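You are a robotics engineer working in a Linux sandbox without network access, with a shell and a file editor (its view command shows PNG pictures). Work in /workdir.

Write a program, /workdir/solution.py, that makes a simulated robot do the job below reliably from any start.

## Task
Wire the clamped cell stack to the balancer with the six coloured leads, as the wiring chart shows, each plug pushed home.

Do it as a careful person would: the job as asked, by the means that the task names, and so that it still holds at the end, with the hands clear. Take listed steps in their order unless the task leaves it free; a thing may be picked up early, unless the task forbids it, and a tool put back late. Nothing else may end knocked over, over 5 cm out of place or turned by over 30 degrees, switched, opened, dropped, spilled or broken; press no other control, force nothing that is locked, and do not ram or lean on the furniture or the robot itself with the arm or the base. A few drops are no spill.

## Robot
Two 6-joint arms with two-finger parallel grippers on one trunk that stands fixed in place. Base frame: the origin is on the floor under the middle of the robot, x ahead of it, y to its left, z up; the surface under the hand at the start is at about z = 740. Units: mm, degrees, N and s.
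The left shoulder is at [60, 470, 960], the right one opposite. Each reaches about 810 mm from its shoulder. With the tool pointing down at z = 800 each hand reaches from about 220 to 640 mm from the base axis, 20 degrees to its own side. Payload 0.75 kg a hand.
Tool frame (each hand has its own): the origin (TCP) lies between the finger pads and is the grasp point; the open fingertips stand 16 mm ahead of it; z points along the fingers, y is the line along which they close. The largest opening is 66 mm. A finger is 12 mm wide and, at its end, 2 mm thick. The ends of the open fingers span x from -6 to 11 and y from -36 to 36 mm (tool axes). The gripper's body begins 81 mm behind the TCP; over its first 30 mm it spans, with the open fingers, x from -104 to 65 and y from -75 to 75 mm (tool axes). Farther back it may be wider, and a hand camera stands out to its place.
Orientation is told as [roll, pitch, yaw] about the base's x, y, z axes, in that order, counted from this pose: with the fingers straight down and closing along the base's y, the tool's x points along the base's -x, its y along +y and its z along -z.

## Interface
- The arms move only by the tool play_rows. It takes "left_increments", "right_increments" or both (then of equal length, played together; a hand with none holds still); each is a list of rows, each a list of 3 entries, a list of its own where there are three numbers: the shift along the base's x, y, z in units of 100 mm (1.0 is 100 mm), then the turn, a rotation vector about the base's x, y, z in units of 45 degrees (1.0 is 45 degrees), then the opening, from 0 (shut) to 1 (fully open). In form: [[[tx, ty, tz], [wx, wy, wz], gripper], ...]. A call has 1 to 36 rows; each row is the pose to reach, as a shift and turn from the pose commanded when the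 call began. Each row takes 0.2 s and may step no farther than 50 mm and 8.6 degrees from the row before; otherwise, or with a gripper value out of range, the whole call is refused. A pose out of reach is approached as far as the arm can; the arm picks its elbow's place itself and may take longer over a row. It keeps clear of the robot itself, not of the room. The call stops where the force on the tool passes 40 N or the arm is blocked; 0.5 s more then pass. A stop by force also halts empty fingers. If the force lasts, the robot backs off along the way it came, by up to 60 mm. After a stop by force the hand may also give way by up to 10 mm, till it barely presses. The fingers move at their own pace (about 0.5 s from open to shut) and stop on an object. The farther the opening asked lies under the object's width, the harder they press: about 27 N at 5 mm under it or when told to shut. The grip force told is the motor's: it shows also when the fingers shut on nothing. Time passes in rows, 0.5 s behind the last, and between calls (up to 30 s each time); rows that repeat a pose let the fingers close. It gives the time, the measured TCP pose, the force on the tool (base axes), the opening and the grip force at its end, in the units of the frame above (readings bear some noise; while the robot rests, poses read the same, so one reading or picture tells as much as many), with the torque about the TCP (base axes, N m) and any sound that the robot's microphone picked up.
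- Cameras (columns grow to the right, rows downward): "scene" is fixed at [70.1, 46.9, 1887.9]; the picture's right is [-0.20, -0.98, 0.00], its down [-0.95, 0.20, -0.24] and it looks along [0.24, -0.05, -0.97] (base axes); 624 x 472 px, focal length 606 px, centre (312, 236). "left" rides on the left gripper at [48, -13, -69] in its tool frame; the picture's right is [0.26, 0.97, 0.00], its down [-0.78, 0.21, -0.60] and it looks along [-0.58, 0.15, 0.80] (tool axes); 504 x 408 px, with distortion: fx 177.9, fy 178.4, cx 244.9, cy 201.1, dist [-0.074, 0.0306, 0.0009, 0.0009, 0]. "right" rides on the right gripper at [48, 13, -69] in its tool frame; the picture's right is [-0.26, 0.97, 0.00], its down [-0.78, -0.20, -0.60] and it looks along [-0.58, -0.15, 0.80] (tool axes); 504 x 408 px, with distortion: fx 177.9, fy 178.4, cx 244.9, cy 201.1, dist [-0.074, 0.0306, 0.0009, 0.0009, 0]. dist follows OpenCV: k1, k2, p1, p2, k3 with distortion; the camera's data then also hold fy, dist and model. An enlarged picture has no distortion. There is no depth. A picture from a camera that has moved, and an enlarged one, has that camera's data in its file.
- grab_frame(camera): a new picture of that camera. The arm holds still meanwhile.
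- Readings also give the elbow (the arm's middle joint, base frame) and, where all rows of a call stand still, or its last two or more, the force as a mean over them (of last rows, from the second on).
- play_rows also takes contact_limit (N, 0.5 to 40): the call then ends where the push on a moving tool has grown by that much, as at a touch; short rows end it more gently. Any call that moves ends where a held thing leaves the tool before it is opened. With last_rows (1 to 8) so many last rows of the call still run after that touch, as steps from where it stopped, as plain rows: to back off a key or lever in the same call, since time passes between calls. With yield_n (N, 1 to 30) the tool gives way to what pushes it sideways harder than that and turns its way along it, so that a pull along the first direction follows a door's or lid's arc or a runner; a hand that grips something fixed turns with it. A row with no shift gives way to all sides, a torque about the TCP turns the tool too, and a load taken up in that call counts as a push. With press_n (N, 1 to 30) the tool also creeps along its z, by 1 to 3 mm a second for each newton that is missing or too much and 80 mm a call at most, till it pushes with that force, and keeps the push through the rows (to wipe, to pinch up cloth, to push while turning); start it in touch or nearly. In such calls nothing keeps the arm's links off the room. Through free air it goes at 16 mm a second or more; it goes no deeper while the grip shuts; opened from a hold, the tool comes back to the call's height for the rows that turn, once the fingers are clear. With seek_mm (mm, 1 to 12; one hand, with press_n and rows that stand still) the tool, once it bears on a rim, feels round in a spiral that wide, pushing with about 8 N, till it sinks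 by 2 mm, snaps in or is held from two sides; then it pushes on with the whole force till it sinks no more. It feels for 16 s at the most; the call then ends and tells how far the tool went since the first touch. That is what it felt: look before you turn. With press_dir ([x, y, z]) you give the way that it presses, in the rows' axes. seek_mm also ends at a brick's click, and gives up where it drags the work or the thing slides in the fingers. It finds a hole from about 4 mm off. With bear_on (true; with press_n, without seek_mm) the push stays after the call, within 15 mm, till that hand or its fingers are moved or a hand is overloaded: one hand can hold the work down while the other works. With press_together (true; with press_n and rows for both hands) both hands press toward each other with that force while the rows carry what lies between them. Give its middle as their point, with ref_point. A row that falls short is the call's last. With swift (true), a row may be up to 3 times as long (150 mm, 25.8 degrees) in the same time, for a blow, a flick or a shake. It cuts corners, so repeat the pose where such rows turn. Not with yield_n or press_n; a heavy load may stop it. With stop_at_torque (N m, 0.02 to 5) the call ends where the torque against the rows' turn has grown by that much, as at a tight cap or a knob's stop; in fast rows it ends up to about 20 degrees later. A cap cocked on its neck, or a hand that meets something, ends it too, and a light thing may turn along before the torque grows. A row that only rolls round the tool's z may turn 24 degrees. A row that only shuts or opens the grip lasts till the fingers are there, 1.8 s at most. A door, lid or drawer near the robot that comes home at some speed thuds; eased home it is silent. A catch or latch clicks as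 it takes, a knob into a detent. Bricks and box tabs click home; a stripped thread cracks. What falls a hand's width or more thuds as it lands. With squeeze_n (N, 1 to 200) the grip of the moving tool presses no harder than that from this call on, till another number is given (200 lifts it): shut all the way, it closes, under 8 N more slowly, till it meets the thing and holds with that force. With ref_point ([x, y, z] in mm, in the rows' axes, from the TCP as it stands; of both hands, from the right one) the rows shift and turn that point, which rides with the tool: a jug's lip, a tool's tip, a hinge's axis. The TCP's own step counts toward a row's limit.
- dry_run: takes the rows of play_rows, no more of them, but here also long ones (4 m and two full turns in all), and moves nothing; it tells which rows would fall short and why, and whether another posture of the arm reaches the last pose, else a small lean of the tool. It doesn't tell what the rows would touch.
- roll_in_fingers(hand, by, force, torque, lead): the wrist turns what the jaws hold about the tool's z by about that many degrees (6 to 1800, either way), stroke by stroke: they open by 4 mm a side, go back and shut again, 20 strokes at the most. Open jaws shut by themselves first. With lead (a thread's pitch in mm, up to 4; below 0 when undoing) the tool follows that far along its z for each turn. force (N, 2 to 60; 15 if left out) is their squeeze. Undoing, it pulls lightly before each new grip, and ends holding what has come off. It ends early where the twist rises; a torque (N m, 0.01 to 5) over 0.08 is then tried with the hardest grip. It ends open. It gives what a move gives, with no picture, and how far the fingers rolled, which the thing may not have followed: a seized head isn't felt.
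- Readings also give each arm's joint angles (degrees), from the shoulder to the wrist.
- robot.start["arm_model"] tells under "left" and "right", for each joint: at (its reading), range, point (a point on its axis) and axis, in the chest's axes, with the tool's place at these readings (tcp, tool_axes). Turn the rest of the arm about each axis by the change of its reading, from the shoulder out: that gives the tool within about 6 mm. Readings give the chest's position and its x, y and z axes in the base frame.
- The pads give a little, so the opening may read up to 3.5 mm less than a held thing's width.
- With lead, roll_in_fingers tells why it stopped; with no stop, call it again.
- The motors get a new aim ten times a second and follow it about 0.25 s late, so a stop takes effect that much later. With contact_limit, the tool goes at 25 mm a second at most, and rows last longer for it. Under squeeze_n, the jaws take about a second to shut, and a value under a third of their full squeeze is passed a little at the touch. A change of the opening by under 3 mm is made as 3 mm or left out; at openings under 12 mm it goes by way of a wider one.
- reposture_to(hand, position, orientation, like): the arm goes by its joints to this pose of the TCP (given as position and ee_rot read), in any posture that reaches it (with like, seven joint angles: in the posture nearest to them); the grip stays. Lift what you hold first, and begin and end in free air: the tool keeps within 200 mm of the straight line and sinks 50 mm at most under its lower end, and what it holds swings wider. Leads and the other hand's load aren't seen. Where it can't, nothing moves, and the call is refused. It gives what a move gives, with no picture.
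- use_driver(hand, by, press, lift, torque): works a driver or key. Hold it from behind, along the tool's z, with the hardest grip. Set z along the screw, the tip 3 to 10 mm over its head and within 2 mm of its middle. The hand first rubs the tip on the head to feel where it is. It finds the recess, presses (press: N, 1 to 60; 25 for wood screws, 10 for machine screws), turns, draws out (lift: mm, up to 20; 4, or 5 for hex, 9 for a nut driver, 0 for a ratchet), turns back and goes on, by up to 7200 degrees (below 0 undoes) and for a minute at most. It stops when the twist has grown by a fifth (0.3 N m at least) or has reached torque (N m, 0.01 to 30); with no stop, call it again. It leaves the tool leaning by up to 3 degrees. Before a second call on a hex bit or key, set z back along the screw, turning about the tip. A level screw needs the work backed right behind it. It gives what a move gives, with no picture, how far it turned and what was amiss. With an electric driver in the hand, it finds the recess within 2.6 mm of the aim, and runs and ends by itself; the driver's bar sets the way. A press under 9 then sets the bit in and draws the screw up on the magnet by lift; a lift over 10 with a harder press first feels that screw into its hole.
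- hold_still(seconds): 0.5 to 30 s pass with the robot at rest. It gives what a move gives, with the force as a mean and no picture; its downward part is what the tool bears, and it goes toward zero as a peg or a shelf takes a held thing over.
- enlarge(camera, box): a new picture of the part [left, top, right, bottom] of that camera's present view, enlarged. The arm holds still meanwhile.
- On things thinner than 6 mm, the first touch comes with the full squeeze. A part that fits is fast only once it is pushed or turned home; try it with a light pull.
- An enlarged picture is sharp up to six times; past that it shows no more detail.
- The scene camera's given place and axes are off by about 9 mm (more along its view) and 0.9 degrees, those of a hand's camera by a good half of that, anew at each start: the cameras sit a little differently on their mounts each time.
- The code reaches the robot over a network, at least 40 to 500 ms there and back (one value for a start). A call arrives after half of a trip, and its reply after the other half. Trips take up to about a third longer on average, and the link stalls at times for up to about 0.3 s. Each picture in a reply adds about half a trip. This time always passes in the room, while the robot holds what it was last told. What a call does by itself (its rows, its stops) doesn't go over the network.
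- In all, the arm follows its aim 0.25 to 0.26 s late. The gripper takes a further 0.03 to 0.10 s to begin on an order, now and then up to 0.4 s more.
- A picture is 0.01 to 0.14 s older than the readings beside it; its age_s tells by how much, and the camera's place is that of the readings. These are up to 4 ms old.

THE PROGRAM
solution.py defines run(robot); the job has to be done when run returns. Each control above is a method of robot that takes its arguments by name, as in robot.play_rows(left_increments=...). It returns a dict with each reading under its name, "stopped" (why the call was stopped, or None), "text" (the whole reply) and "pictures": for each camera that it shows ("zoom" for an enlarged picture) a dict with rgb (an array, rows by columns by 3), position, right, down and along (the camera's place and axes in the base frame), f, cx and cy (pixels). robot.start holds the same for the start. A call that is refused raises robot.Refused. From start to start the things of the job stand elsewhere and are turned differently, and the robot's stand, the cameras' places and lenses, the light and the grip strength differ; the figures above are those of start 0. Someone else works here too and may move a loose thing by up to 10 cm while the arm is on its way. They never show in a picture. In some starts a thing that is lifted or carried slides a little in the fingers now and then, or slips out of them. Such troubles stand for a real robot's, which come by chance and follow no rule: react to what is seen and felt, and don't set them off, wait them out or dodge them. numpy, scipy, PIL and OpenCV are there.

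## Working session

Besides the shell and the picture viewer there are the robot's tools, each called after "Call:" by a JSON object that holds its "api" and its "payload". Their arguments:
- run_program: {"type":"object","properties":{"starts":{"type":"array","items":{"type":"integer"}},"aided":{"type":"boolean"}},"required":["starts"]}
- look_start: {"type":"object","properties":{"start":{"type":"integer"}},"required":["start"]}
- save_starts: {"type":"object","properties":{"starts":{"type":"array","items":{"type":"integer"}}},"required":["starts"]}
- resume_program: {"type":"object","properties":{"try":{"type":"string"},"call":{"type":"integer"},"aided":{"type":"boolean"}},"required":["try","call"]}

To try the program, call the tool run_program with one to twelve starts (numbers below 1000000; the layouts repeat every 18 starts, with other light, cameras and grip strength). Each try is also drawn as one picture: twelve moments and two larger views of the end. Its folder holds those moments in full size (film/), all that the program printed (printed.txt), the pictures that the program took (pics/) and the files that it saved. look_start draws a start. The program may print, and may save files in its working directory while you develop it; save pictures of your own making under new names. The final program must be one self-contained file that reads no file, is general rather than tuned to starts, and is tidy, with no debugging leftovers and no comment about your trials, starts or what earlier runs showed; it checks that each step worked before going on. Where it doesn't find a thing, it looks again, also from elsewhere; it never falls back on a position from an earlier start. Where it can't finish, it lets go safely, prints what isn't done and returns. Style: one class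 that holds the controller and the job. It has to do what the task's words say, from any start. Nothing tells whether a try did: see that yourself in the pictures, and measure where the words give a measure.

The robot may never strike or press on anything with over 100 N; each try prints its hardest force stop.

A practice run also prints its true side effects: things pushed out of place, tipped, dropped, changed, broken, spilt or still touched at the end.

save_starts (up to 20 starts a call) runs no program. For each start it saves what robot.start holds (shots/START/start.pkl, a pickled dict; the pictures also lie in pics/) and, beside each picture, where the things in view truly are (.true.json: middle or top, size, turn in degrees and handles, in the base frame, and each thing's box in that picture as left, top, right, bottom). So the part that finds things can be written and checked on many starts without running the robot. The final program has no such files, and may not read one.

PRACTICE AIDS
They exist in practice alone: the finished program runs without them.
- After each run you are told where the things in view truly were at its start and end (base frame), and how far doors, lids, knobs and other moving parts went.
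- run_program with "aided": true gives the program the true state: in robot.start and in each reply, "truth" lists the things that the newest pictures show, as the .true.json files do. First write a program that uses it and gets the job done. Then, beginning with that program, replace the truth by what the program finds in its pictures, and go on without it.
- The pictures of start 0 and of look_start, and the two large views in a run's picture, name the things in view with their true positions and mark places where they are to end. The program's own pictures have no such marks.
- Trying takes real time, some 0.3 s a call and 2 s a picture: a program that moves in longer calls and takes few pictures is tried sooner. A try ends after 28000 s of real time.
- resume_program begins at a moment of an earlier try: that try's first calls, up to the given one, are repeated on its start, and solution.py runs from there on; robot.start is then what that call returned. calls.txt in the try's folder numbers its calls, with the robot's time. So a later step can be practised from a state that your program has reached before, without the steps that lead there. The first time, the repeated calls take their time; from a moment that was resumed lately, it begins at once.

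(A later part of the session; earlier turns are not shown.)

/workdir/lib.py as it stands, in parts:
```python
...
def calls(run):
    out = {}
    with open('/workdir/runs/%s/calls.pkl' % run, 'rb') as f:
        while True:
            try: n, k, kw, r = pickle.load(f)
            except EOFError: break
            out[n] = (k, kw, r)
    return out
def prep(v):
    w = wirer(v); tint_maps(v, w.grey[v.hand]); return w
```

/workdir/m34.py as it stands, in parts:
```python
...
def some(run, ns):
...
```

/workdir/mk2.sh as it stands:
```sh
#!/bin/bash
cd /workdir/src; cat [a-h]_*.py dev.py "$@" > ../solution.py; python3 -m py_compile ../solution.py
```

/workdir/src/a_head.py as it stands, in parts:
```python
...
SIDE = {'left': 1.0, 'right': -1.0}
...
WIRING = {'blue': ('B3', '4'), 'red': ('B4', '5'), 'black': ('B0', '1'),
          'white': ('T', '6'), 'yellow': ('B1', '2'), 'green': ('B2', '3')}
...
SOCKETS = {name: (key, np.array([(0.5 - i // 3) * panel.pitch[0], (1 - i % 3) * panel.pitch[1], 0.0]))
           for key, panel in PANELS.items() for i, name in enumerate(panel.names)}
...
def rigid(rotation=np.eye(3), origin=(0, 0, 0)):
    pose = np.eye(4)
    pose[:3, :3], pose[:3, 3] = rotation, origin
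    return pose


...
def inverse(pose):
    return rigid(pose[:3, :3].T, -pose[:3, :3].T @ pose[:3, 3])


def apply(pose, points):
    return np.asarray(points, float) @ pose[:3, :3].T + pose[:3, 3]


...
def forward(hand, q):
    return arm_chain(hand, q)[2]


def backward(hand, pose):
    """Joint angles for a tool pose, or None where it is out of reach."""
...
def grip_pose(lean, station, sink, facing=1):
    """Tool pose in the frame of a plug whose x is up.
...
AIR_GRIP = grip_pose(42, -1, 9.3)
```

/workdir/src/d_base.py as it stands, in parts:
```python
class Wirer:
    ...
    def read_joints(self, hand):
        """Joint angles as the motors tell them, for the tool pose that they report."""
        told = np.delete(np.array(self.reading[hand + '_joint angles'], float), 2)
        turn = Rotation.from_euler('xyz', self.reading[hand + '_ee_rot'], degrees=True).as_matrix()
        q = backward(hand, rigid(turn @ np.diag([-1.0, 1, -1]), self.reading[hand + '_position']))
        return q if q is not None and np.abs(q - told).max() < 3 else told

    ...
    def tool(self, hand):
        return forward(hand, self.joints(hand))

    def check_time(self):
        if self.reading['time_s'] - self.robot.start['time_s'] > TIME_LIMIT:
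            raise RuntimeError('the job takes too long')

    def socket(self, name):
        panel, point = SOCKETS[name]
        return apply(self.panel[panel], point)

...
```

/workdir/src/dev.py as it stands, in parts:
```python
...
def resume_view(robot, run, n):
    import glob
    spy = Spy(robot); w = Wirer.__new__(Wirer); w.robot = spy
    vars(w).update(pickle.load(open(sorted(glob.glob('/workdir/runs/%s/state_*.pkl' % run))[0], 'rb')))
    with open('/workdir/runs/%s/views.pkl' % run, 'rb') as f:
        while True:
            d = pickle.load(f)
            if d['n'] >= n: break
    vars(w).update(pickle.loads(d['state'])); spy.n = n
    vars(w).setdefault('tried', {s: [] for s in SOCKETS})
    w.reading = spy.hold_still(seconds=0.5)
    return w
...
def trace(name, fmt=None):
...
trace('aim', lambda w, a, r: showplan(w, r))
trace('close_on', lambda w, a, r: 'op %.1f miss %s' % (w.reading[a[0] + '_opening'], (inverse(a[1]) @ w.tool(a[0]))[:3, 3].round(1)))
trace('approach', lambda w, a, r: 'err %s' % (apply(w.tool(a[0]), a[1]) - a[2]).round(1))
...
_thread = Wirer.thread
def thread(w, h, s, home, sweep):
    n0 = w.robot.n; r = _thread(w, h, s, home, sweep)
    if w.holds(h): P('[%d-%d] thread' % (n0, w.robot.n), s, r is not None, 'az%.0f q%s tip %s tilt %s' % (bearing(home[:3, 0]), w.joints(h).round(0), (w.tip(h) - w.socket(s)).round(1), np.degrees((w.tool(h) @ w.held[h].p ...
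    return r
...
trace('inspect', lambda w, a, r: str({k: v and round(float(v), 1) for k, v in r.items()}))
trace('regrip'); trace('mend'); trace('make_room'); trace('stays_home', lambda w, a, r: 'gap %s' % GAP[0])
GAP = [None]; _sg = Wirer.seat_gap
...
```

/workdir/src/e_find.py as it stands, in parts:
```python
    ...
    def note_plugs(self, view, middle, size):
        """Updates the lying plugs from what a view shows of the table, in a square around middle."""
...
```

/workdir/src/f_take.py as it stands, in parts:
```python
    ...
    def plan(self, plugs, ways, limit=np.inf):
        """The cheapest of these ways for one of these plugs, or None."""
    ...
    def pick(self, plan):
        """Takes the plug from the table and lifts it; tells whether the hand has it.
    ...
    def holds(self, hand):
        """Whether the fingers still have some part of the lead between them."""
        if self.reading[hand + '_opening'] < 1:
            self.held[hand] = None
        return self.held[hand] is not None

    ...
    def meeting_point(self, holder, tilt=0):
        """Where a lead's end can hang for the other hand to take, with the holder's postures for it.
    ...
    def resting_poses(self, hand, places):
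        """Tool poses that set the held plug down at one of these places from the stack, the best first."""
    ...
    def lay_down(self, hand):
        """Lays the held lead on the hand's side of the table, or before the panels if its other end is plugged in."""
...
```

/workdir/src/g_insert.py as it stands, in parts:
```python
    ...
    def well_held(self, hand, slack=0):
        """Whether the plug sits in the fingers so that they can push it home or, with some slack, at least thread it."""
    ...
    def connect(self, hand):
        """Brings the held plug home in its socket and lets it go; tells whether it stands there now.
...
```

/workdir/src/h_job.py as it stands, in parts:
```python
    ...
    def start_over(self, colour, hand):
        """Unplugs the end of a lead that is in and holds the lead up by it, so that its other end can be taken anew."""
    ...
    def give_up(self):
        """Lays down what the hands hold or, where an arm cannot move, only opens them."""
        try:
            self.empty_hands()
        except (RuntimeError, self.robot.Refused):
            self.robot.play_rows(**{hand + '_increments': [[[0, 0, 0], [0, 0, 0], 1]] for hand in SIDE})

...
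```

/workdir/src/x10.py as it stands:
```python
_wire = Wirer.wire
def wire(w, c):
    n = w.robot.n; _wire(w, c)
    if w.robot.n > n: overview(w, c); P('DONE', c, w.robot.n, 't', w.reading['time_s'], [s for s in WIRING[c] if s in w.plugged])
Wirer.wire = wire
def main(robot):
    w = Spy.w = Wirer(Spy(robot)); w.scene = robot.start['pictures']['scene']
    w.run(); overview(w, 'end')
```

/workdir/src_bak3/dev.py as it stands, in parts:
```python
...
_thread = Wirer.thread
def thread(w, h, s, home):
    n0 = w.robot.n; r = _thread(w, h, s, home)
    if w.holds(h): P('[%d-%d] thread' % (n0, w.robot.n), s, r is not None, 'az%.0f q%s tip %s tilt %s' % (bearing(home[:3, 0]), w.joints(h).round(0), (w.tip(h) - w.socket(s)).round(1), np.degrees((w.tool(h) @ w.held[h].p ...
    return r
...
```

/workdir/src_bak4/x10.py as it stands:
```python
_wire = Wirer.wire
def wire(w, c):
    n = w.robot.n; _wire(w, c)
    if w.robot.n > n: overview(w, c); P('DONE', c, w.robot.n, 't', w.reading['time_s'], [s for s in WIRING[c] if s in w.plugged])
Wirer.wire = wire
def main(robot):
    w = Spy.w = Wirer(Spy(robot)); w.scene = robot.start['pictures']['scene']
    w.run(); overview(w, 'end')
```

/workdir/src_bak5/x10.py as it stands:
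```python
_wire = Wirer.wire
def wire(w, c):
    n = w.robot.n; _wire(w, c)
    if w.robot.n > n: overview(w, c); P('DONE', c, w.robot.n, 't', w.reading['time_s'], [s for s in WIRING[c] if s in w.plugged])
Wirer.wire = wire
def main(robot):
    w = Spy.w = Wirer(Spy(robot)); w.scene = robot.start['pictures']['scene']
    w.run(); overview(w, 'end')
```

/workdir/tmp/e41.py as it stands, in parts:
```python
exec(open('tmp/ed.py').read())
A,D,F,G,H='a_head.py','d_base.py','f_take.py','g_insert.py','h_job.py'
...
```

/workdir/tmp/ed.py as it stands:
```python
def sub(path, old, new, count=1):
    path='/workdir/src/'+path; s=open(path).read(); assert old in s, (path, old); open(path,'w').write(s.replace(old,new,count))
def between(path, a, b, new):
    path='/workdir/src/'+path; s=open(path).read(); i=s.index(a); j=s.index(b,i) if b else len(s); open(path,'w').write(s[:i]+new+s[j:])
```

```bash
cd /workdir && cat > tmp/e42.py <<'EOF'
exec(open('tmp/ed.py').read())
D='dev.py'
sub(D,"    vars(w).setdefault('tried', {s: [] for s in SOCKETS})\n","")
sub(D,"""trace('close_on', lambda w, a, r: 'op %.1f miss %s' % (w.reading[a[0] + '_opening'], (inverse(a[1]) @ w.tool(a[0]))[:3, 3].round(1)))""",
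"""trace('shut_on', lambda w, a, r: 'op %.1f miss %s' % (w.reading[a[0] + '_opening'], (inverse(a[2] @ a[3]) @ w.tool(a[0]))[:3, 3].round(1)))
trace('grip_anew'); trace('start_over'); trace('pick')""")
sub(D,"def thread(w, h, s, home, sweep):\n    n0 = w.robot.n; r = _thread(w, h, s, home, sweep)","def thread(w, h, s, home):\n    n0 = w.robot.n; r = _thread(w, h, s, home)")
sub(D,"trace('stays_home', lambda w, a, r: 'gap %s' % GAP[0])","trace('seat', lambda w, a, r: 'snap %s gap %s' % (w.snapped, GAP[0]))")
EOF
python3 tmp/e42.py; cat m34.py | head -30; cat lg.sh; grep -l close_on *.py *.sh; cat lib.py | head -30
```

```text
# m34.py RUN n n n ...: views with finger mask + held plug fit
from lib import *
def some(run, ns):
    out=[]; ns=sorted(ns)
    with open('/workdir/runs/%s/views.pkl' % run, 'rb') as f:
        while ns:
            try: d = pickle.load(f)
            except EOFError: break
            if d['n']>=ns[0]:
                ns.pop(0); v = SimpleNamespace(**d); v.rgb = v.image; v.image = np.float32(v.image)
                v.free = np.unpackbits(v.free)[:v.image.shape[0] * v.image.shape[1]].reshape(v.image.shape[:2]) > 0
                out.append(v)
    return out
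if __name__=='__main__':
    ims=[]; jobs=[]
    for a in sys.argv[1:]:
        if 'start' in a: jobs.append((a,[]))
        else: jobs[-1][1].append(int(a))
    for run,ns in jobs:
        for v in some(run,ns):
            w=prep(v); im=outline(v)
            if w.held[v.hand]:
                w.reading={v.hand+'_opening':12}
                w.check_hold(v.hand,v); draw(im,v,v.tool@w.held[v.hand].pose,(0,255,255))
            ims.append(label(im,'%s %d %s'%(run[9:],v.n,v.tag.split('<')[0])))
    sheet(ims,min(len(ims),3))
#!/bin/bash
# lg.sh RUN [lo hi]: condensed log
awk -v lo=${2:-0} -v hi=${3:-99999} '{ if (match($0, /\[[0-9]+/)) n = substr($0, RSTART + 1, RLENGTH - 1) + 0; if ($1 == "thread") n = last; last = n; if (n >= lo && n <= hi) print }' runs/$1/out.txt | grep -v "approach\|press\[\|meeting_point\|offer\[" | grep -v "check_hold.*True\|sight_socket.*\*" | cut -c1-${W:-150} | sed 's/stopped in row//; s/the force on the tool passed its limit/FORCE/; s/(the readings.*//'
m29.py
m49.py
m51.py
m54.py
solution.py
import pickle, sys, glob
src = ''.join(open(f).read() for f in sorted(glob.glob('/workdir/src/[a-h]_*.py')))
exec(src)
np.set_printoptions(precision=2, suppress=True, linewidth=220)
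def views(run):
    out = []
    with open('/workdir/runs/%s/views.pkl' % run, 'rb') as f:
        while True:
            try: d = pickle.load(f)
            except EOFError: break
            v = SimpleNamespace(**d); v.rgb = v.image; v.image = np.float32(v.image)
            v.free = np.unpackbits(v.free)[:v.image.shape[0] * v.image.shape[1]].reshape(v.image.shape[:2]) > 0
            out.append(v)
    return out
def wirer(v):
    w = Wirer.__new__(Wirer); vars(w).update(pickle.loads(v.state)); return w
def sheet(ims, cols, path='/workdir/tmp/a.png', scale=1.0):
    ims = [np.uint8(np.clip(i, 0, 255)) for i in ims]; ims = [np.dstack([i] * 3) if i.ndim == 2 else i for i in ims]
    if scale != 1: ims = [cv2.resize(i, None, fx=scale, fy=scale, interpolation=cv2.INTER_AREA) for i in ims]
    h = max(i.shape[0] for i in ims); w = max(i.shape[1] for i in ims)
    S = np.zeros((h * ((len(ims) + cols - 1) // cols), w * cols, 3), np.uint8)
    for k, i in enumerate(ims): S[k // cols * h:k // cols * h + i.shape[0], k % cols * w:k % cols * w + i.shape[1]] = i
    cv2.imwrite(path, S[..., ::-1])
def label(im, t):
    im = np.ascontiguousarray(np.uint8(np.clip(im, 0, 255))); cv2.putText(im, str(t), (4, 16), 0, .55, (255, 0, 255), 2); return im
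def outline(v):
    im = v.rgb.copy(); e = v.free ^ ndimage.binary_erosion(v.free, border_value=1); im[e] = (255, 0, 255); return im
def greys(V, w):
    G = {}
    for h in SIDE:
```

```bash
cd /workdir && cat > m47.py <<'EOF'
from m34 import *
import time
class Fake:
    Refused=ValueError
    def __init__(s,w,r): s.w=w; s.start={'time_s':0}; s.r=dict(r); s.n=0; s.snap=True
    def hold_still(s,seconds): return s.r
    def play_rows(s,**kw):
        s.n+=1
        for h in SIDE:
            rows=kw.get(h+'_increments')
            if rows:
                assert 1<=len(rows)<=36, len(rows)
                P=np.array([[0,0,0]]+[r[0] for r in rows])*100; T=np.array([[0,0,0]]+[r[1] for r in rows])*45
                assert np.linalg.norm(np.diff(P,axis=0),axis=1).max()<=50 and np.linalg.norm(np.diff(T,axis=0),axis=1).max()<=8.6
                if kw.get('press_n'): P[-1]+=np.array(kw['press_dir'])*(min(80,3.2*len(rows)) if kw['press_n']==4 else 9 if kw['press_n']>4 else 0)
                pose=forward(h,s.w.read_joints(h)); pose=rigid(Rotation.from_rotvec(T[-1],degrees=True).as_matrix()@pose[:3,:3],pose[:3,3]+P[-1])
                q=backward(h,pose); s.r=dict(s.r); s.r[h+'_position']=list(pose[:3,3]); s.r[h+'_ee_rot']=list(Rotation.from_matrix(pose[:3,:3]@np.diag([-1.,1,-1])).as_euler('xyz',degrees=True)); s.r[h+'_joint angles']=list(np.insert(q,2,0)); s.r[h+'_opening']=max(rows[-1][2]*66,12)
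        s.r['text']='heard: a snap' if kw.get('press_n',0)>11 and s.snap else ''; s.r['stopped']=None
        return s.r
def make(n):
    v=some('039_start106',[n])[0]; w=prep(v); C=calls('039_start106'); n=max(k for k in C if k<=v.n and C[k][0]=='play_rows'); w.reading=C[n][2]; w.robot=Fake(w,w.reading)
    w.failed={s:[] for s in SOCKETS}; w.misses=[]
    for p in w.plugged.values(): p.trusted=True
    return v,w
v,w=make(356)
w.note_plugs(v,w.lying['red'][0].pose[:3,3],130); print(len(w.lying['red']))
ways=w.ways('red'); p=w.plan(w.lying['red'],ways); print(p.cost,p.hand,p.opening,apply(p.grip,[(-2,0,17.5),(7.5,0,17.5)]))
w.check_hold=lambda h,v=None: w.holds(h)
print(w.pick(p), w.lying['red'], w.opening)
v,w=make(120)
w.sight_socket=lambda h,s,g: w.socket(s); w.check_hold=lambda h,v=None: w.holds(h); w.look=lambda *a: None; w.seat_gap=lambda *a: 0.3
def give(h,c,grip=AIR_GRIP):
    w.held[h]=SimpleNamespace(colour=c,pose=inverse(grip)); w.robot.r[h+'_opening']=12; w.reading[h+'_opening']=12; w.opening[h]=0
w.plugged={}
for c in WIRING:
  for h in SIDE:
    give(h,c); w.robot.r['time_s']=10; t=time.time(); print(c,h,w.well_held(h), w.connect(h), w.robot.n, round(time.time()-t,1))
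print(list(w.plugged))
w.start_over('green','left'); print(list(w.plugged), bool(w.held['left'])); t=time.time(); w.lay_down('left'); print('laid', time.time()-t)
w.robot.snap=False; w.seat_gap=lambda *a: 3.0
give('left','green',grip_pose(36,-8,4)); print(w.well_held('left'),w.well_held('left',3), w.connect('left'), len(w.failed['B2']), w.robot.n)
for h in SIDE:
  for g in (AIR_GRIP, grip_pose(0,0,4.5), grip_pose(44,0,4), grip_pose(-25,8,4.5,-1), grip_pose(40,3,4.5,-1)):
    give(h,'green',g)
    for tilt in (0,0.8):
        t=time.time(); e,ps=w.meeting_point(h,tilt); print(h,tilt,(e-w.panel['stack'][:3,3]).round(0),len(ps),round(time.time()-t,1),end=' | ')
    for places in (itertools.product((-130, -90), (0, 60, 200, 260)),itertools.product((-60, 0), (290, 360, 430))):
        t=time.time(); print(len(w.resting_poses(h,[(x, y * SIDE[h] - 100) for x, y in places])),round(time.time()-t,1),end=' ')
    print()
w.check_time(); w.give_up(); print('ok', w.held)
EOF
python3 m47.py
```

```text
2
72.15681966152546 right 9 [[-4.33  0.   21.5 ]
 [-4.5   0.   31.  ]]
False [] {'left': 22, 'right': 56}
blue left True True 21 0.1
blue right True True 43 0.1
red left True True 64 0.1
red right True True 86 0.2
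black left True True 106 0.1
black right True True 127 0.1
white left True True 148 0.2
white right True True 170 0.2
yellow left True True 190 0.1
yellow right True True 211 0.2
green left True True 231 0.2
green right True True 252 0.2
['B3', '4', 'B4', '5', 'B0', '1', 'T', '6', 'B1', '2', 'B2', '3']
['B3', '4', 'B4', '5', 'B0', '1', 'T', '6', 'B1', '2', '3'] True
laid 0.2647850513458252
False True False 6 411
left 0 [-95. 114. 128.] 52 2.3 | left 0.8 [-95.  64.  98.] 48 1.9 | 54 0.2 153 0.3 
left 0 [-95. 114. 158.] 70 2.2 | left 0.8 [-95.  14. 128.] 38 2.0 | 47 0.2 154 0.3 
left 0 [-95. 164. 158.] 59 2.2 | left 0.8 [-95.  64.  98.] 55 1.9 | 56 0.2 153 0.3 
left 0 [-95. 114. 128.] 42 1.9 | left 0.8 [-95.  14. 128.] 6 1.5 | 51 0.2 154 0.3 
left 0 [-95.  64. 158.] 58 2.0 | left 0.8 [-95.  14. 128.] 50 1.7 | 54 0.2 153 0.3 
right 0 [-95.  14. 158.] 16 2.1 | right 0.8 [-95.  64.  98.] 48 1.9 | 138 0.4 165 0.3 
right 0 [-95.  14. 158.] 70 2.3 | right 0.8 [-95. 114. 158.] 22 1.9 | 127 0.4 164 0.3 
right 0 [-95.  14. 158.] 23 2.2 | right 0.8 [-95. 114.  98.] 2 1.8 | 143 0.3 165 0.3 
right 0 [-95. -36. 158.] 48 1.9 | right 0.8 [-95. 114. 128.] 6 1.6 | 132 0.3 164 0.3 
right 0 [-95.  14. 158.] 62 1.9 | right 0.8 [-95. 114. 158.] 34 1.6 | 139 0.3 165 0.3 
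ok {'left': None, 'right': None}
```

```bash
cd /workdir && ./mk2.sh x10.py && cp -r src src_bak6 && df -h . | tail -1
```

```text
/dev/vda        252G   27G   55G  33% /
```

Call:
{"api": "run_program", "payload": {"starts": [125,126,127,128,129,130,131,132,133,134,135,136]}}

```text
start 125: the program ran to its end; ended at 1416 s after 774 calls; force stops 0; side effects: none; picture: runs/041_start125/film.png
truly, at the start (base frame, mm): green lead middle [598.0, 319.0, 743.0]; green plug middle [458.0, 351.0, 746.0], turned -94.0 degrees; green plug middle [454.0, 307.0, 746.0], turned -94.0 degrees; white lead middle [497.0, 229.0, 744.0]; white plug middle [348.0, 256.0, 746.0], turned -93.0 degrees; white plug middle [361.0, 220.0, 746.0], turned -91.0 degrees; black lead middle [490.0, 153.0, 744.0]; black plug middle [352.0, 135.0, 746.0], turned -74.0 degrees; black plug middle [354.0, 90.0, 746.0], turned -73.0 degrees; blue lead middle [387.0, -312.0, 745.0]; blue plug middle [297.0, -207.0, 746.0], turned -89.0 degrees; blue plug middle [298.0, -251.0, 746.0], turned -89.0 degrees; red lead middle [473.0, -376.0, 744.0]; red plug middle [331.0, -348.0, 746.0], turned -93.0 degrees; red plug middle [330.0, -392.0, 746.0], turned -92.0 degrees; yellow lead middle [447.0, -453.0, 743.0]
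truly, at the end (base frame, mm): green lead middle [368.0, -164.0, 876.0]; green plug middle [407.0, -15.0, 876.0], turned 85.0 degrees; green plug middle [457.0, -260.0, 799.0], turned -45.0 degrees; white lead middle [367.0, -123.0, 866.0]; white plug middle [467.0, -15.0, 876.0], turned -102.0 degrees; white plug middle [407.0, -260.0, 799.0], turned 74.0 degrees; black lead middle [427.0, -90.0, 879.0]; black plug middle [407.0, 35.0, 876.0], turned -79.0 degrees; black plug middle [457.0, -170.0, 799.0], turned -71.0 degrees; blue lead middle [378.0, -121.0, 832.0]; blue plug middle [467.0, -65.0, 876.0], turned -46.0 degrees; blue plug middle [407.0, -170.0, 799.0], turned -142.0 degrees; red lead middle [449.0, -120.0, 842.0]; red plug middle [407.0, -215.0, 799.0], turned 60.0 degrees; red plug middle [407.0, -65.0, 876.0], turned -87.0 degrees; yellow lead middle [388.0, -87.0, 881.0]
All six leads are wired as the chart shows and were seen to sit home.

start 126: the program ran to its end; ended at 2235 s after 1096 calls; force stops 2, the hardest at 40 N; side effects: none; picture: runs/041_start126/film.png
truly, at the start (base frame, mm): green lead middle [522.0, 424.0, 743.0]; green plug middle [378.0, 419.0, 746.0], turned -80.0 degrees; green plug middle [386.0, 376.0, 746.0], turned -80.0 degrees; white lead middle [504.0, 276.0, 745.0]; white plug middle [356.0, 283.0, 747.0], turned -84.0 degrees; white plug middle [369.0, 237.0, 746.0], turned -89.0 degrees; black lead middle [418.0, 254.0, 743.0]; black plug middle [278.0, 219.0, 746.0], turned -68.0 degrees; black plug middle [294.0, 179.0, 746.0], turned -71.0 degrees; blue lead middle [388.0, -277.0, 752.0]; blue plug middle [283.0, -229.0, 746.0], turned -79.0 degrees; blue plug middle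 [291.0, -273.0, 746.0], turned -80.0 degrees; red lead middle [560.0, -422.0, 743.0]; red plug middle [430.0, -359.0, 746.0], turned -107.0 degrees; red plug middle [417.0, -401.0, 746.0], turned -107.0 degrees; yellow lead middle [427.0, -349.0, 745.0]
truly, at the end (base frame, mm): green lead middle [383.0, -92.0, 890.0]; green plug middle [407.0, -210.0, 799.0], turned -32.0 degrees; green plug middle [357.0, 35.0, 876.0], turned 92.0 degrees; white lead middle [366.0, -86.0, 844.0]; white plug middle [417.0, 35.0, 876.0], turned 149.0 degrees; white plug middle [357.0, -210.0, 799.0], turned -92.0 degrees; black lead middle [328.0, -31.0, 829.0]; black plug middle [357.0, 85.0, 876.0], turned 121.0 degrees; black plug middle [407.0, -120.0, 799.0], turned -48.0 degrees; blue lead middle [251.0, -72.0, 766.0]; blue plug middle [315.0, 62.0, 752.0], turned 36.0 degrees; blue plug middle [310.0, -11.0, 798.0], turned 130.0 degrees; red lead middle [311.0, -73.0, 821.0]; red plug middle [357.0, -165.0, 799.0], turned 73.0 degrees; red plug middle [357.0, -15.0, 876.0], turned 153.0 degrees; yellow lead middle [355.0, -22.0, 846.0]
Not done: B3, 4

start 127: the program ran to its end; ended at 1823 s after 1013 calls; force stops 1, the hardest at 40 N; side effects: none; picture: runs/041_start127/film.png
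truly, at the start (base frame, mm): green lead middle [618.0, 432.0, 743.0]; green plug middle [479.0, 390.0, 746.0], turned -64.0 degrees; green plug middle [499.0, 350.0, 746.0], turned -64.0 degrees; white lead middle [492.0, 257.0, 743.0]; white plug middle [349.0, 278.0, 746.0], turned -89.0 degrees; white plug middle [349.0, 234.0, 746.0], turned -89.0 degrees; black lead middle [499.0, 154.0, 743.0]; black plug middle [384.0, 146.0, 746.0], turned -107.0 degrees; black plug middle [371.0, 104.0, 746.0], turned -107.0 degrees; blue lead middle [641.0, -269.0, 743.0]; blue plug middle [494.0, -253.0, 746.0], turned -79.0 degrees; blue plug middle [503.0, -296.0, 746.0], turned -79.0 degrees; red lead middle [493.0, -325.0, 745.0]; red plug middle [374.0, -241.0, 746.0], turned -94.0 degrees; red plug middle [371.0, -285.0, 746.0], turned -94.0 degrees; yellow lead middle [492.0, -305.0, 743.0]
truly, at the end (base frame, mm): green lead middle [486.0, -75.0, 873.0]; green plug middle [457.0, 35.0, 876.0], turned -95.0 degrees; green plug middle [507.0, -210.0, 799.0], turned -95.0 degrees; white lead middle [471.0, -81.0, 848.0]; white plug middle [517.0, 35.0, 876.0], turned 164.0 degrees; white plug middle [457.0, -210.0, 799.0], turned -135.0 degrees; black lead middle [406.0, -19.0, 849.0]; black plug middle [457.0, 85.0, 876.0], turned -15.0 degrees; black plug middle [507.0, -120.0, 799.0], turned -91.0 degrees; blue lead middle [451.0, -53.0, 843.0]; blue plug middle [517.0, -15.0, 876.0], turned 157.0 degrees; blue plug middle [457.0, -120.0, 800.0], turned -82.0 degrees; red lead middle [424.0, -66.0, 826.0]; red plug middle [457.0, -15.0, 876.0], turned -82.0 degrees; red plug middle [457.0, -165.0, 799.0], turned 31.0 degrees; yellow lead middle [469.0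, -38.0, 868.0]
All six leads are wired as the chart shows and were seen to sit home.

start 128: the program ran to its end; ended at 1703 s after 817 calls; force stops 0; side effects: none; picture: runs/041_start128/film.png
truly, at the start (base frame, mm): green lead middle [612.0, 274.0, 744.0]; green plug middle [474.0, 315.0, 747.0], turned -98.0 degrees; green plug middle [467.0, 271.0, 747.0], turned -98.0 degrees; white lead middle [463.0, 261.0, 743.0]; white plug middle [323.0, 223.0, 746.0], turned -66.0 degrees; white plug middle [341.0, 183.0, 746.0], turned -66.0 degrees; black lead middle [552.0, 93.0, 743.0]; black plug middle [423.0, 158.0, 746.0], turned -108.0 degrees; black plug middle [410.0, 116.0, 746.0], turned -108.0 degrees; blue lead middle [621.0, -353.0, 743.0]; blue plug middle [470.0, -335.0, 746.0], turned -87.0 degrees; blue plug middle [485.0, -384.0, 746.0], turned -91.0 degrees; red lead middle [478.0, -387.0, 743.0]; red plug middle [333.0, -393.0, 746.0], turned -79.0 degrees; red plug middle [342.0, -436.0, 746.0], turned -79.0 degrees; yellow lead middle [602.0, -473.0, 743.0]
truly, at the end (base frame, mm): green lead middle [434.0, -158.0, 884.0]; green plug middle [407.0, -15.0, 876.0], turned 168.0 degrees; green plug middle [457.0, -260.0, 799.0], turned -154.0 degrees; white lead middle [472.0, -144.0, 864.0]; white plug middle [407.0, -260.0, 799.0], turned -15.0 degrees; white plug middle [467.0, -15.0, 876.0], turned 167.0 degrees; black lead middle [367.0, -83.0, 845.0]; black plug middle [407.0, 35.0, 876.0], turned 6.0 degrees; black plug middle [457.0, -170.0, 799.0], turned 26.0 degrees; blue lead middle [395.0, -160.0, 838.0]; blue plug middle [467.0, -65.0, 876.0], turned 23.0 degrees; blue plug middle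 [407.0, -170.0, 799.0], turned -52.0 degrees; red lead middle [454.0, -123.0, 845.0]; red plug middle [407.0, -215.0, 799.0], turned 45.0 degrees; red plug middle [407.0, -65.0, 876.0], turned -75.0 degrees; yellow lead middle [397.0, -91.0, 871.0]
All six leads are wired as the chart shows and were seen to sit home.

start 129: the program ran to its end; ended at 1447 s after 697 calls; force stops 0; side effects: none; picture: runs/041_start129/film.png
truly, at the start (base frame, mm): green lead middle [455.0, 419.0, 743.0]; green plug middle [312.0, 440.0, 746.0], turned -90.0 degrees; green plug middle [312.0, 396.0, 746.0], turned -90.0 degrees; white lead middle [550.0, 364.0, 743.0]; white plug middle [416.0, 311.0, 746.0], turned -60.0 degrees; white plug middle [437.0, 273.0, 746.0], turned -60.0 degrees; black lead middle [453.0, 209.0, 743.0]; black plug middle [324.0, 204.0, 746.0], turned -97.0 degrees; black plug middle [318.0, 161.0, 746.0], turned -97.0 degrees; blue lead middle [522.0, -249.0, 743.0]; blue plug middle [379.0, -225.0, 746.0], turned -91.0 degrees; blue plug middle [378.0, -269.0, 746.0], turned -91.0 degrees; red lead middle [508.0, -346.0, 743.0]; red plug middle [368.0, -310.0, 746.0], turned -96.0 degrees; red plug middle [364.0, -354.0, 746.0], turned -96.0 degrees; yellow lead middle [449.0, -452.0, 743.0]
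truly, at the end (base frame, mm): green lead middle [487.0, -5.0, 872.0]; green plug middle [457.0, -160.0, 799.0], turned -74.0 degrees; green plug middle [407.0, 85.0, 876.0], turned -81.0 degrees; white lead middle [410.0, -42.0, 856.0]; white plug middle [467.0, 85.0, 876.0], turned 151.0 degrees; white plug middle [407.0, -160.0, 799.0], turned -51.0 degrees; black lead middle [372.0, 39.0, 926.0]; black plug middle [407.0, 135.0, 876.0], turned -39.0 degrees; black plug middle [457.0, -70.0, 800.0], turned -83.0 degrees; blue lead middle [434.0, -10.0, 829.0]; blue plug middle [467.0, 35.0, 876.0], turned -7.0 degrees; blue plug middle [407.0, -70.0, 799.0], turned 31.0 degrees; red lead middle [383.0, -13.0, 834.0]; red plug middle [407.0, 35.0, 876.0], turned 9.0 degrees; red plug middle [407.0, -115.0, 799.0], turned 27.0 degrees; yellow lead middle [502.0, 20.0, 854.0]
All six leads are wired as the chart shows and were seen to sit home.

start 130: the program ran to its end; ended at 1468 s after 859 calls; force stops 0; side effects: none; picture: runs/041_start130/film.png
truly, at the start (base frame, mm): green lead middle [624.0, 443.0, 743.0]; green plug middle [483.0, 408.0, 746.0], turned -67.0 degrees; green plug middle [500.0, 367.0, 746.0], turned -67.0 degrees; white lead middle [534.0, 311.0, 743.0]; white plug middle [395.0, 352.0, 746.0], turned -98.0 degrees; white plug middle [389.0, 309.0, 746.0], turned -98.0 degrees; black lead middle [473.0, 213.0, 743.0]; black plug middle [354.0, 168.0, 746.0], turned -81.0 degrees; black plug middle [361.0, 124.0, 746.0], turned -81.0 degrees; blue lead middle [629.0, -244.0, 743.0]; blue plug middle [484.0, -240.0, 746.0], turned -83.0 degrees; blue plug middle [490.0, -284.0, 746.0], turned -83.0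 degrees; red lead middle [520.0, -344.0, 743.0]; red plug middle [385.0, -290.0, 746.0], turned -102.0 degrees; red plug middle [376.0, -332.0, 746.0], turned -102.0 degrees; yellow lead middle [640.0, -344.0, 744.0]
truly, at the end (base frame, mm): green lead middle [488.0, -32.0, 888.0]; green plug middle [457.0, 85.0, 876.0], turned -78.0 degrees; green plug middle [507.0, -160.0, 799.0], turned -90.0 degrees; white lead middle [463.0, -39.0, 861.0]; white plug middle [517.0, 85.0, 876.0], turned 167.0 degrees; white plug middle [457.0, -160.0, 799.0], turned -162.0 degrees; black lead middle [416.0, 47.0, 852.0]; black plug middle [457.0, 135.0, 877.0], turned -24.0 degrees; black plug middle [507.0, -70.0, 799.0], turned -89.0 degrees; blue lead middle [440.0, -22.0, 831.0]; blue plug middle [517.0, 35.0, 876.0], turned 85.0 degrees; blue plug middle [457.0, -70.0, 799.0], turned -176.0 degrees; red lead middle [502.0, -24.0, 832.0]; red plug middle [457.0, -115.0, 799.0], turned 28.0 degrees; red plug middle [457.0, 35.0, 876.0], turned -100.0 degrees; yellow lead middle [444.0, 22.0, 860.0]
All six leads are wired as the chart shows and were seen to sit home.

start 131: the program ran to its end; ended at 1397 s after 682 calls; force stops 0; side effects: none; picture: runs/041_start131/film.png
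truly, at the start (base frame, mm): green lead middle [563.0, 314.0, 743.0]; green plug middle [415.0, 337.0, 746.0], turned -93.0 degrees; green plug middle [427.0, 293.0, 746.0], turned -91.0 degrees; white lead middle [438.0, 279.0, 743.0]; white plug middle [294.0, 271.0, 746.0], turned -75.0 degrees; white plug middle [305.0, 229.0, 746.0], turned -75.0 degrees; black lead middle [555.0, 221.0, 743.0]; black plug middle [417.0, 215.0, 746.0], turned -74.0 degrees; black plug middle [415.0, 169.0, 746.0], turned -72.0 degrees; blue lead middle [519.0, -265.0, 744.0]; blue plug middle [372.0, -267.0, 746.0], turned -58.0 degrees; blue plug middle [395.0, -305.0, 746.0], turned -59.0 degrees; red lead middle [416.0, -310.0, 743.0]; red plug middle [272.0, -323.0, 746.0], turned -76.0 degrees; red plug middle [282.0, -366.0, 746.0], turned -76.0 degrees; yellow lead middle [550.0, -450.0, 743.0]
truly, at the end (base frame, mm): green lead middle [393.0, -104.0, 873.0]; green plug middle [357.0, 35.0, 876.0], turned -94.0 degrees; green plug middle [407.0, -210.0, 799.0], turned -30.0 degrees; white lead middle [413.0, -98.0, 868.0]; white plug middle [357.0, -210.0, 799.0], turned -2.0 degrees; white plug middle [417.0, 35.0, 876.0], turned 149.0 degrees; black lead middle [318.0, -24.0, 843.0]; black plug middle [357.0, 85.0, 876.0], turned 34.0 degrees; black plug middle [407.0, -120.0, 799.0], turned -144.0 degrees; blue lead middle [313.0, -38.0, 843.0]; blue plug middle [417.0, -15.0, 876.0], turned 177.0 degrees; blue plug middle [357.0, -120.0, 799.0], turned 58.0 degrees; red lead middle [319.0, -59.0, 842.0]; red plug middle [357.0, -15.0, 876.0], turned -1.0 degrees; red plug middle [357.0, -165.0, 799.0], turned 60.0 degrees; yellow lead middle [454.0, -42.0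, 883.0]
All six leads are wired as the chart shows and were seen to sit home.

start 132: the program ran to its end; ended at 1680 s after 836 calls; force stops 0; side effects: none; picture: runs/041_start132/film.png
truly, at the start (base frame, mm): green lead middle [496.0, 331.0, 743.0]; green plug middle [352.0, 336.0, 746.0], turned -83.0 degrees; green plug middle [357.0, 293.0, 746.0], turned -83.0 degrees; white lead middle [612.0, 216.0, 743.0]; white plug middle [469.0, 234.0, 746.0], turned -89.0 degrees; white plug middle [470.0, 190.0, 746.0], turned -89.0 degrees; black lead middle [494.0, 100.0, 743.0]; black plug middle [360.0, 122.0, 746.0], turned -106.0 degrees; black plug middle [348.0, 80.0, 746.0], turned -106.0 degrees; blue lead middle [488.0, -321.0, 744.0]; blue plug middle [366.0, -265.0, 746.0], turned -62.0 degrees; blue plug middle [386.0, -304.0, 746.0], turned -64.0 degrees; red lead middle [514.0, -357.0, 743.0]; red plug middle [369.0, -360.0, 746.0], turned -80.0 degrees; red plug middle [377.0, -404.0, 746.0], turned -80.0 degrees; yellow lead middle [555.0, -478.0, 743.0]
truly, at the end (base frame, mm): green lead middle [538.0, -111.0, 881.0]; green plug middle [507.0, -260.0, 799.0], turned -94.0 degrees; green plug middle [457.0, -15.0, 876.0], turned -123.0 degrees; white lead middle [456.0, -150.0, 874.0]; white plug middle [517.0, -15.0, 876.0], turned -174.0 degrees; white plug middle [457.0, -260.0, 799.0], turned -150.0 degrees; black lead middle [421.0, -53.0, 839.0]; black plug middle [457.0, 35.0, 876.0], turned -1.0 degrees; black plug middle [507.0, -170.0, 799.0], turned -68.0 degrees; blue lead middle [490.0, -146.0, 839.0]; blue plug middle [457.0, -170.0, 799.0], turned -164.0 degrees; blue plug middle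 [517.0, -65.0, 876.0], turned -46.0 degrees; red lead middle [423.0, -106.0, 835.0]; red plug middle [457.0, -65.0, 876.0], turned -81.0 degrees; red plug middle [457.0, -215.0, 799.0], turned 27.0 degrees; yellow lead middle [435.0, -85.0, 870.0]
All six leads are wired as the chart shows and were seen to sit home.

start 133: the program ran to its end; ended at 1540 s after 858 calls; force stops 2, the hardest at 46 N; side effects: none; picture: runs/041_start133/film.png
truly, at the start (base frame, mm): green lead middle [535.0, 266.0, 743.0]; green plug middle [397.0, 303.0, 746.0], turned -97.0 degrees; green plug middle [390.0, 260.0, 746.0], turned -93.0 degrees; white lead middle [550.0, 211.0, 744.0]; white plug middle [401.0, 199.0, 746.0], turned -83.0 degrees; white plug middle [421.0, 157.0, 746.0], turned -74.0 degrees; black lead middle [516.0, 78.0, 743.0]; black plug middle [376.0, 113.0, 746.0], turned -95.0 degrees; black plug middle [372.0, 69.0, 746.0], turned -95.0 degrees; blue lead middle [501.0, -371.0, 743.0]; blue plug middle [356.0, -375.0, 746.0], turned -79.0 degrees; blue plug middle [364.0, -419.0, 746.0], turned -79.0 degrees; red lead middle [396.0, -481.0, 743.0]; red plug middle [261.0, -439.0, 746.0], turned -105.0 degrees; red plug middle [249.0, -481.0, 746.0], turned -105.0 degrees; yellow lead middle [574.0, -565.0, 743.0]
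truly, at the end (base frame, mm): green lead middle [381.0, -213.0, 885.0]; green plug middle [357.0, -65.0, 876.0], turned -121.0 degrees; green plug middle [407.0, -310.0, 799.0], turned -27.0 degrees; white lead middle [351.0, -203.0, 869.0]; white plug middle [417.0, -65.0, 876.0], turned 169.0 degrees; white plug middle [357.0, -310.0, 799.0], turned -103.0 degrees; black lead middle [318.0, -112.0, 838.0]; black plug middle [357.0, -15.0, 876.0], turned -20.0 degrees; black plug middle [407.0, -220.0, 799.0], turned -30.0 degrees; blue lead middle [329.0, -172.0, 830.0]; blue plug middle [417.0, -115.0, 876.0], turned -38.0 degrees; blue plug middle [357.0, -220.0, 799.0], turned 74.0 degrees; red lead middle [334.0, -171.0, 834.0]; red plug middle [357.0, -115.0, 876.0], turned 54.0 degrees; red plug middle [357.0, -265.0, 799.0], turned 74.0 degrees; yellow lead middle [348.0, -151.0, 873.0]
All six leads are wired as the chart shows and were seen to sit home.

start 134: the program ran to its end; ended at 1585 s after 840 calls; force stops 0; side effects: none; picture: runs/041_start134/film.png
truly, at the start (base frame, mm): green lead middle [541.0, 384.0, 743.0]; green plug middle [397.0, 382.0, 746.0], turned -80.0 degrees; green plug middle [404.0, 339.0, 746.0], turned -80.0 degrees; white lead middle [536.0, 297.0, 743.0]; white plug middle [393.0, 278.0, 746.0], turned -74.0 degrees; white plug middle [405.0, 236.0, 746.0], turned -74.0 degrees; black lead middle [460.0, 154.0, 743.0]; black plug middle [337.0, 163.0, 746.0], turned -112.0 degrees; black plug middle [321.0, 122.0, 746.0], turned -112.0 degrees; blue lead middle [438.0, -282.0, 743.0]; blue plug middle [295.0, -262.0, 746.0], turned -89.0 degrees; blue plug middle [295.0, -306.0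, 746.0], turned -89.0 degrees; red lead middle [460.0, -366.0, 743.0]; red plug middle [315.0, -355.0, 746.0], turned -85.0 degrees; red plug middle [319.0, -399.0, 746.0], turned -85.0 degrees; yellow lead middle [545.0, -458.0, 743.0]
truly, at the end (base frame, mm): green lead middle [420.0, -103.0, 889.0]; green plug middle [407.0, 35.0, 877.0], turned -114.0 degrees; green plug middle [457.0, -210.0, 799.0], turned -80.0 degrees; white lead middle [409.0, -112.0, 867.0]; white plug middle [467.0, 35.0, 876.0], turned 170.0 degrees; white plug middle [407.0, -210.0, 799.0], turned -32.0 degrees; black lead middle [360.0, -3.0, 851.0]; black plug middle [407.0, 85.0, 876.0], turned -41.0 degrees; black plug middle [457.0, -120.0, 799.0], turned -80.0 degrees; blue lead middle [382.0, -20.0, 847.0]; blue plug middle [467.0, -15.0, 876.0], turned -82.0 degrees; blue plug middle [407.0, -120.0, 799.0], turned 42.0 degrees; red lead middle [371.0, -50.0, 827.0]; red plug middle [407.0, -15.0, 876.0], turned -99.0 degrees; red plug middle [407.0, -165.0, 799.0], turned 42.0 degrees; yellow lead middle [407.0, -26.0, 860.0]
All six leads are wired as the chart shows and were seen to sit home.

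start 135: the program ran to its end; ended at 1731 s after 951 calls; force stops 0; side effects: none; picture: runs/041_start135/film.png
truly, at the start (base frame, mm): green lead middle [556.0, 398.0, 744.0]; green plug middle [417.0, 361.0, 746.0], turned -64.0 degrees; green plug middle [434.0, 321.0, 746.0], turned -67.0 degrees; white lead middle [478.0, 342.0, 743.0]; white plug middle [339.0, 290.0, 746.0], turned -61.0 degrees; white plug middle [367.0, 255.0, 746.0], turned -64.0 degrees; black lead middle [460.0, 212.0, 743.0]; black plug middle [316.0, 195.0, 746.0], turned -74.0 degrees; black plug middle [328.0, 152.0, 746.0], turned -74.0 degrees; blue lead middle [443.0, -288.0, 743.0]; blue plug middle [297.0, -275.0, 746.0], turned -82.0 degrees; blue plug middle [303.0, -319.0, 746.0], turned -82.0 degrees; red lead middle [459.0, -402.0, 743.0]; red plug middle [320.0, -362.0, 746.0], turned -97.0 degrees; red plug middle [314.0, -406.0, 746.0], turned -97.0 degrees; yellow lead middle [619.0, -555.0, 743.0]
truly, at the end (base frame, mm): green lead middle [436.0, -103.0, 884.0]; green plug middle [407.0, 35.0, 876.0], turned -82.0 degrees; green plug middle [457.0, -210.0, 799.0], turned -60.0 degrees; white lead middle [369.0, -73.0, 868.0]; white plug middle [467.0, 35.0, 876.0], turned -6.0 degrees; white plug middle [407.0, -210.0, 799.0], turned -31.0 degrees; black lead middle [386.0, -43.0, 877.0]; black plug middle [407.0, 85.0, 876.0], turned 136.0 degrees; black plug middle [457.0, -120.0, 799.0], turned -65.0 degrees; blue lead middle [382.0, -24.0, 843.0]; blue plug middle [467.0, -15.0, 876.0], turned -23.0 degrees; blue plug middle [407.0, -120.0, 799.0], turned 42.0 degrees; red lead middle [371.0, -53.0, 827.0]; red plug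 middle [407.0, -15.0, 876.0], turned -93.0 degrees; red plug middle [407.0, -165.0, 799.0], turned 41.0 degrees; yellow lead middle [414.0, -32.0, 870.0]
All six leads are wired as the chart shows and were seen to sit home.

start 136: the program ran to its end; ended at 1258 s after 691 calls; force stops 0; side effects: none; picture: runs/041_start136/film.png
truly, at the start (base frame, mm): green lead middle [522.0, 295.0, 743.0]; green plug middle [377.0, 290.0, 746.0], turned -79.0 degrees; green plug middle [385.0, 247.0, 746.0], turned -79.0 degrees; white lead middle [509.0, 141.0, 743.0]; white plug middle [368.0, 172.0, 746.0], turned -93.0 degrees; white plug middle [365.0, 128.0, 746.0], turned -93.0 degrees; black lead middle [491.0, 62.0, 743.0]; black plug middle [347.0, 53.0, 746.0], turned -78.0 degrees; black plug middle [356.0, 10.0, 746.0], turned -78.0 degrees; blue lead middle [597.0, -445.0, 743.0]; blue plug middle [473.0, -371.0, 746.0], turned -112.0 degrees; blue plug middle [456.0, -412.0, 746.0], turned -112.0 degrees; red lead middle [492.0, -445.0, 743.0]; red plug middle [361.0, -391.0, 746.0], turned -105.0 degrees; red plug middle [350.0, -434.0, 746.0], turned -105.0 degrees; yellow lead middle [498.0, -572.0, 743.0]
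truly, at the end (base frame, mm): green lead middle [482.0, -201.0, 894.0]; green plug middle [457.0, -65.0, 877.0], turned -110.0 degrees; green plug middle [507.0, -310.0, 799.0], turned -89.0 degrees; white lead middle [462.0, -181.0, 859.0]; white plug middle [517.0, -65.0, 876.0], turned -179.0 degrees; white plug middle [457.0, -310.0, 799.0], turned -137.0 degrees; black lead middle [423.0, -123.0, 833.0]; black plug middle [457.0, -15.0, 876.0], turned 97.0 degrees; black plug middle [507.0, -220.0, 799.0], turned 178.0 degrees; blue lead middle [549.0, -174.0, 842.0]; blue plug middle [457.0, -220.0, 799.0], turned 21.0 degrees; blue plug middle [517.0, -115.0, 876.0], turned -47.0 degrees; red lead middle [414.0, -161.0, 826.0]; red plug middle [457.0, -115.0, 876.0], turned 27.0 degrees; red plug middle [457.0, -265.0, 799.0], turned 44.0 degrees; yellow lead middle [442.0, -135.0, 877.0]
All six leads are wired as the chart shows and were seen to sit home.
```

```bash
cd /workdir; W=170 ./lg.sh 041_start126 0 420
```

```text
[72-75] aim[] -> * c50 right op28 lean0 st-3 at [-100. -265. -117.] az-169 lit16
[82-83] shut_on['right', 'blue'] -> True op 11.8 miss [-0.   1.4  1.2]
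[75-85] pick[] -> True 
[85-86] hoist['right'] -> True 
[72-86] fetch['blue'] -> True 
    [94] hanging110 [-15. -19.   4.] tilt 5
    [96] hanging50 [-2.  1.  2.] tilt 5
[101-102] shut_on['left', 'blue'] -> True op 11.8 miss [ 1.5 -0.8  0.5]
[103-104] face_cable['left'] -> None 
[86-104] catch['left'] -> True 
   [110] STOP  5 (left hand): FORCE at 40 N 
   [114] STOP  7 (left hand): FORCE at 40 N 
[109-117] change_over['right'] -> None 
    [126] hanging110 None
    [133] hanging110 None
    [139] hanging110 None
    [148] hanging110 None
    [155] hanging110 None
    [162] hanging110 None
[117-162] catch['right'] -> False 
[163-164] hoist['left'] -> True 
[170-176] back_out['left'] -> None z 271 tool_z [-0.43  0.37 -0.83]
[162-177] lay_down['left'] -> None 
[177-216] refind['blue'] -> False 
[177-216] fetch['blue'] -> False 
[72-217] wire['blue'] -> None 
DONE blue 218 t 447.4 []
[218-221] aim[] -> * c11 right op28 lean44 st0 at [  47. -393. -116.] az163 lit42
[228-229] shut_on['right', 'red'] -> True op 12.0 miss [ 0.  -1.1  0. ]
[221-231] pick[] -> True 
[231-232] hoist['right'] -> True 
[218-232] fetch['red'] -> True 
    [240] hanging110 [ 8. 16. -5.] tilt 2
    [242] hanging50 [1. 2. 0.] tilt 2
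[249-250] shut_on['left', 'red'] -> True op 12.0 miss [-0.8 -0.5  1.6]
[251-252] face_cable['left'] -> None 
[232-252] catch['left'] -> True 
[255-256] check_hold['left'] -> False lean42.5 corner[-11.9   0.2   1.8] yaw-0.0 roll0.6 op11.8
[257-263] change_over['left'] -> None 
    [272] hanging110 [34. 23. 12.] tilt 10
    [274] hanging50 [-1. -0.  1.] tilt 13
    [277] hanging50 None
    [284] hanging110 [34. 18. 10.] tilt 13
    [286] hanging50 [-1.  1.  1.] tilt 11
[293-294] shut_on['left', 'red'] -> True op 11.8 miss [-2.3 -0.3  2.5]
[295-296] face_cable['left'] -> None 
[263-296] catch['left'] -> True 
[310-310] check_hold['left'] -> False lean37.8 corner[-12.5  -0.4  -1.6] yaw-0.2 roll-0.6 op11.8
[301-315] thread B4 True az60 q[  42.   41.   74.   58.   66. -105.] tip [  1.3  -0.6 -10. ] tilt [ 0.3 -0.4] lean37.8 corner[-12.5  -0.4  -1.
   [317] heard: snap
[316-317] rock['left'] -> None 15 z -17.3
[315-318] press_home['left'] -> None True z -17.2
[315-320] seat['left', 'B4'] -> True snap True gap -0.2
[322-324] back_out['left'] -> None z 269 tool_z [ 0.1  -0.16 -0.98]
[301-325] connect['left'] -> True 
[325-342] thread 5 True az-15 q[  31.   48.   74.   31.   92. -142.] tip [ -0.1   1.  -10.2] tilt [ 2.1 -0.1] lean43.8 corner[-4.4  0.2  1.3] 
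   [344] heard: snap
[343-344] rock['right'] -> None 15 z -15.9
[342-345] press_home['right'] -> None True z -16.0
[342-347] seat['right', '5'] -> True snap True gap 0.0
[349-353] back_out['right'] -> None z 255 tool_z [-0.   -0.01 -1.  ]
[325-354] connect['right'] -> True 
[218-354] wire['red'] -> None 
DONE red 355 t 730.6 ['B4', '5']
[355-358] aim[] -> * c10 left op28 lean44 st0 at [-109.  184. -116.] az-158 lit12
[363-364] shut_on['left', 'black'] -> True op 11.8 miss [-0.2 -0.9  0.5]
[358-366] pick[] -> True 
[366-367] hoist['left'] -> True 
[355-367] fetch['black'] -> True 
    [375] hanging110 [28. -7. -7.] tilt 3
    [378] hanging50 [-9.  0.  4.] tilt 5
[384-385] shut_on['right', 'black'] -> True op 12.0 miss [-0.9  0.5  0.8]
[386-387] face_cable['right'] -> None 
[367-387] catch['right'] -> True 
[392-406] thread B0 True az30 q[  35.   42.   70.   43.   90. -122.] tip [  0.7  -0.9 -10. ] tilt [-0.7 -0.7] lean43.3 corner[-5.4 -0.1  1. ] 
   [408] heard: snap
[407-408] rock['left'] -> None 15 z -17.8
[406-409] press_home['left'] -> None True z -17.8
[406-411] seat['left', 'B0'] -> True snap True gap -0.4
[413-415] back_out['left'] -> None z 260 tool_z [-0.01  0.01 -1.  ]
[392-416] connect['left'] -> True 
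[416-431] thread 1 True az-45 q[  25.   51.   73.   54.   84. -132.] tip [-0.6  2.5 -4.3] tilt [-0.1  4.7] lean35.9 corner[-7.1  0.2 -2.4] 
[416-443] connect['right'] -> True 
[355-443] wire['black'] -> None 
DONE black 444 t 915.8 ['B0', '1']
```

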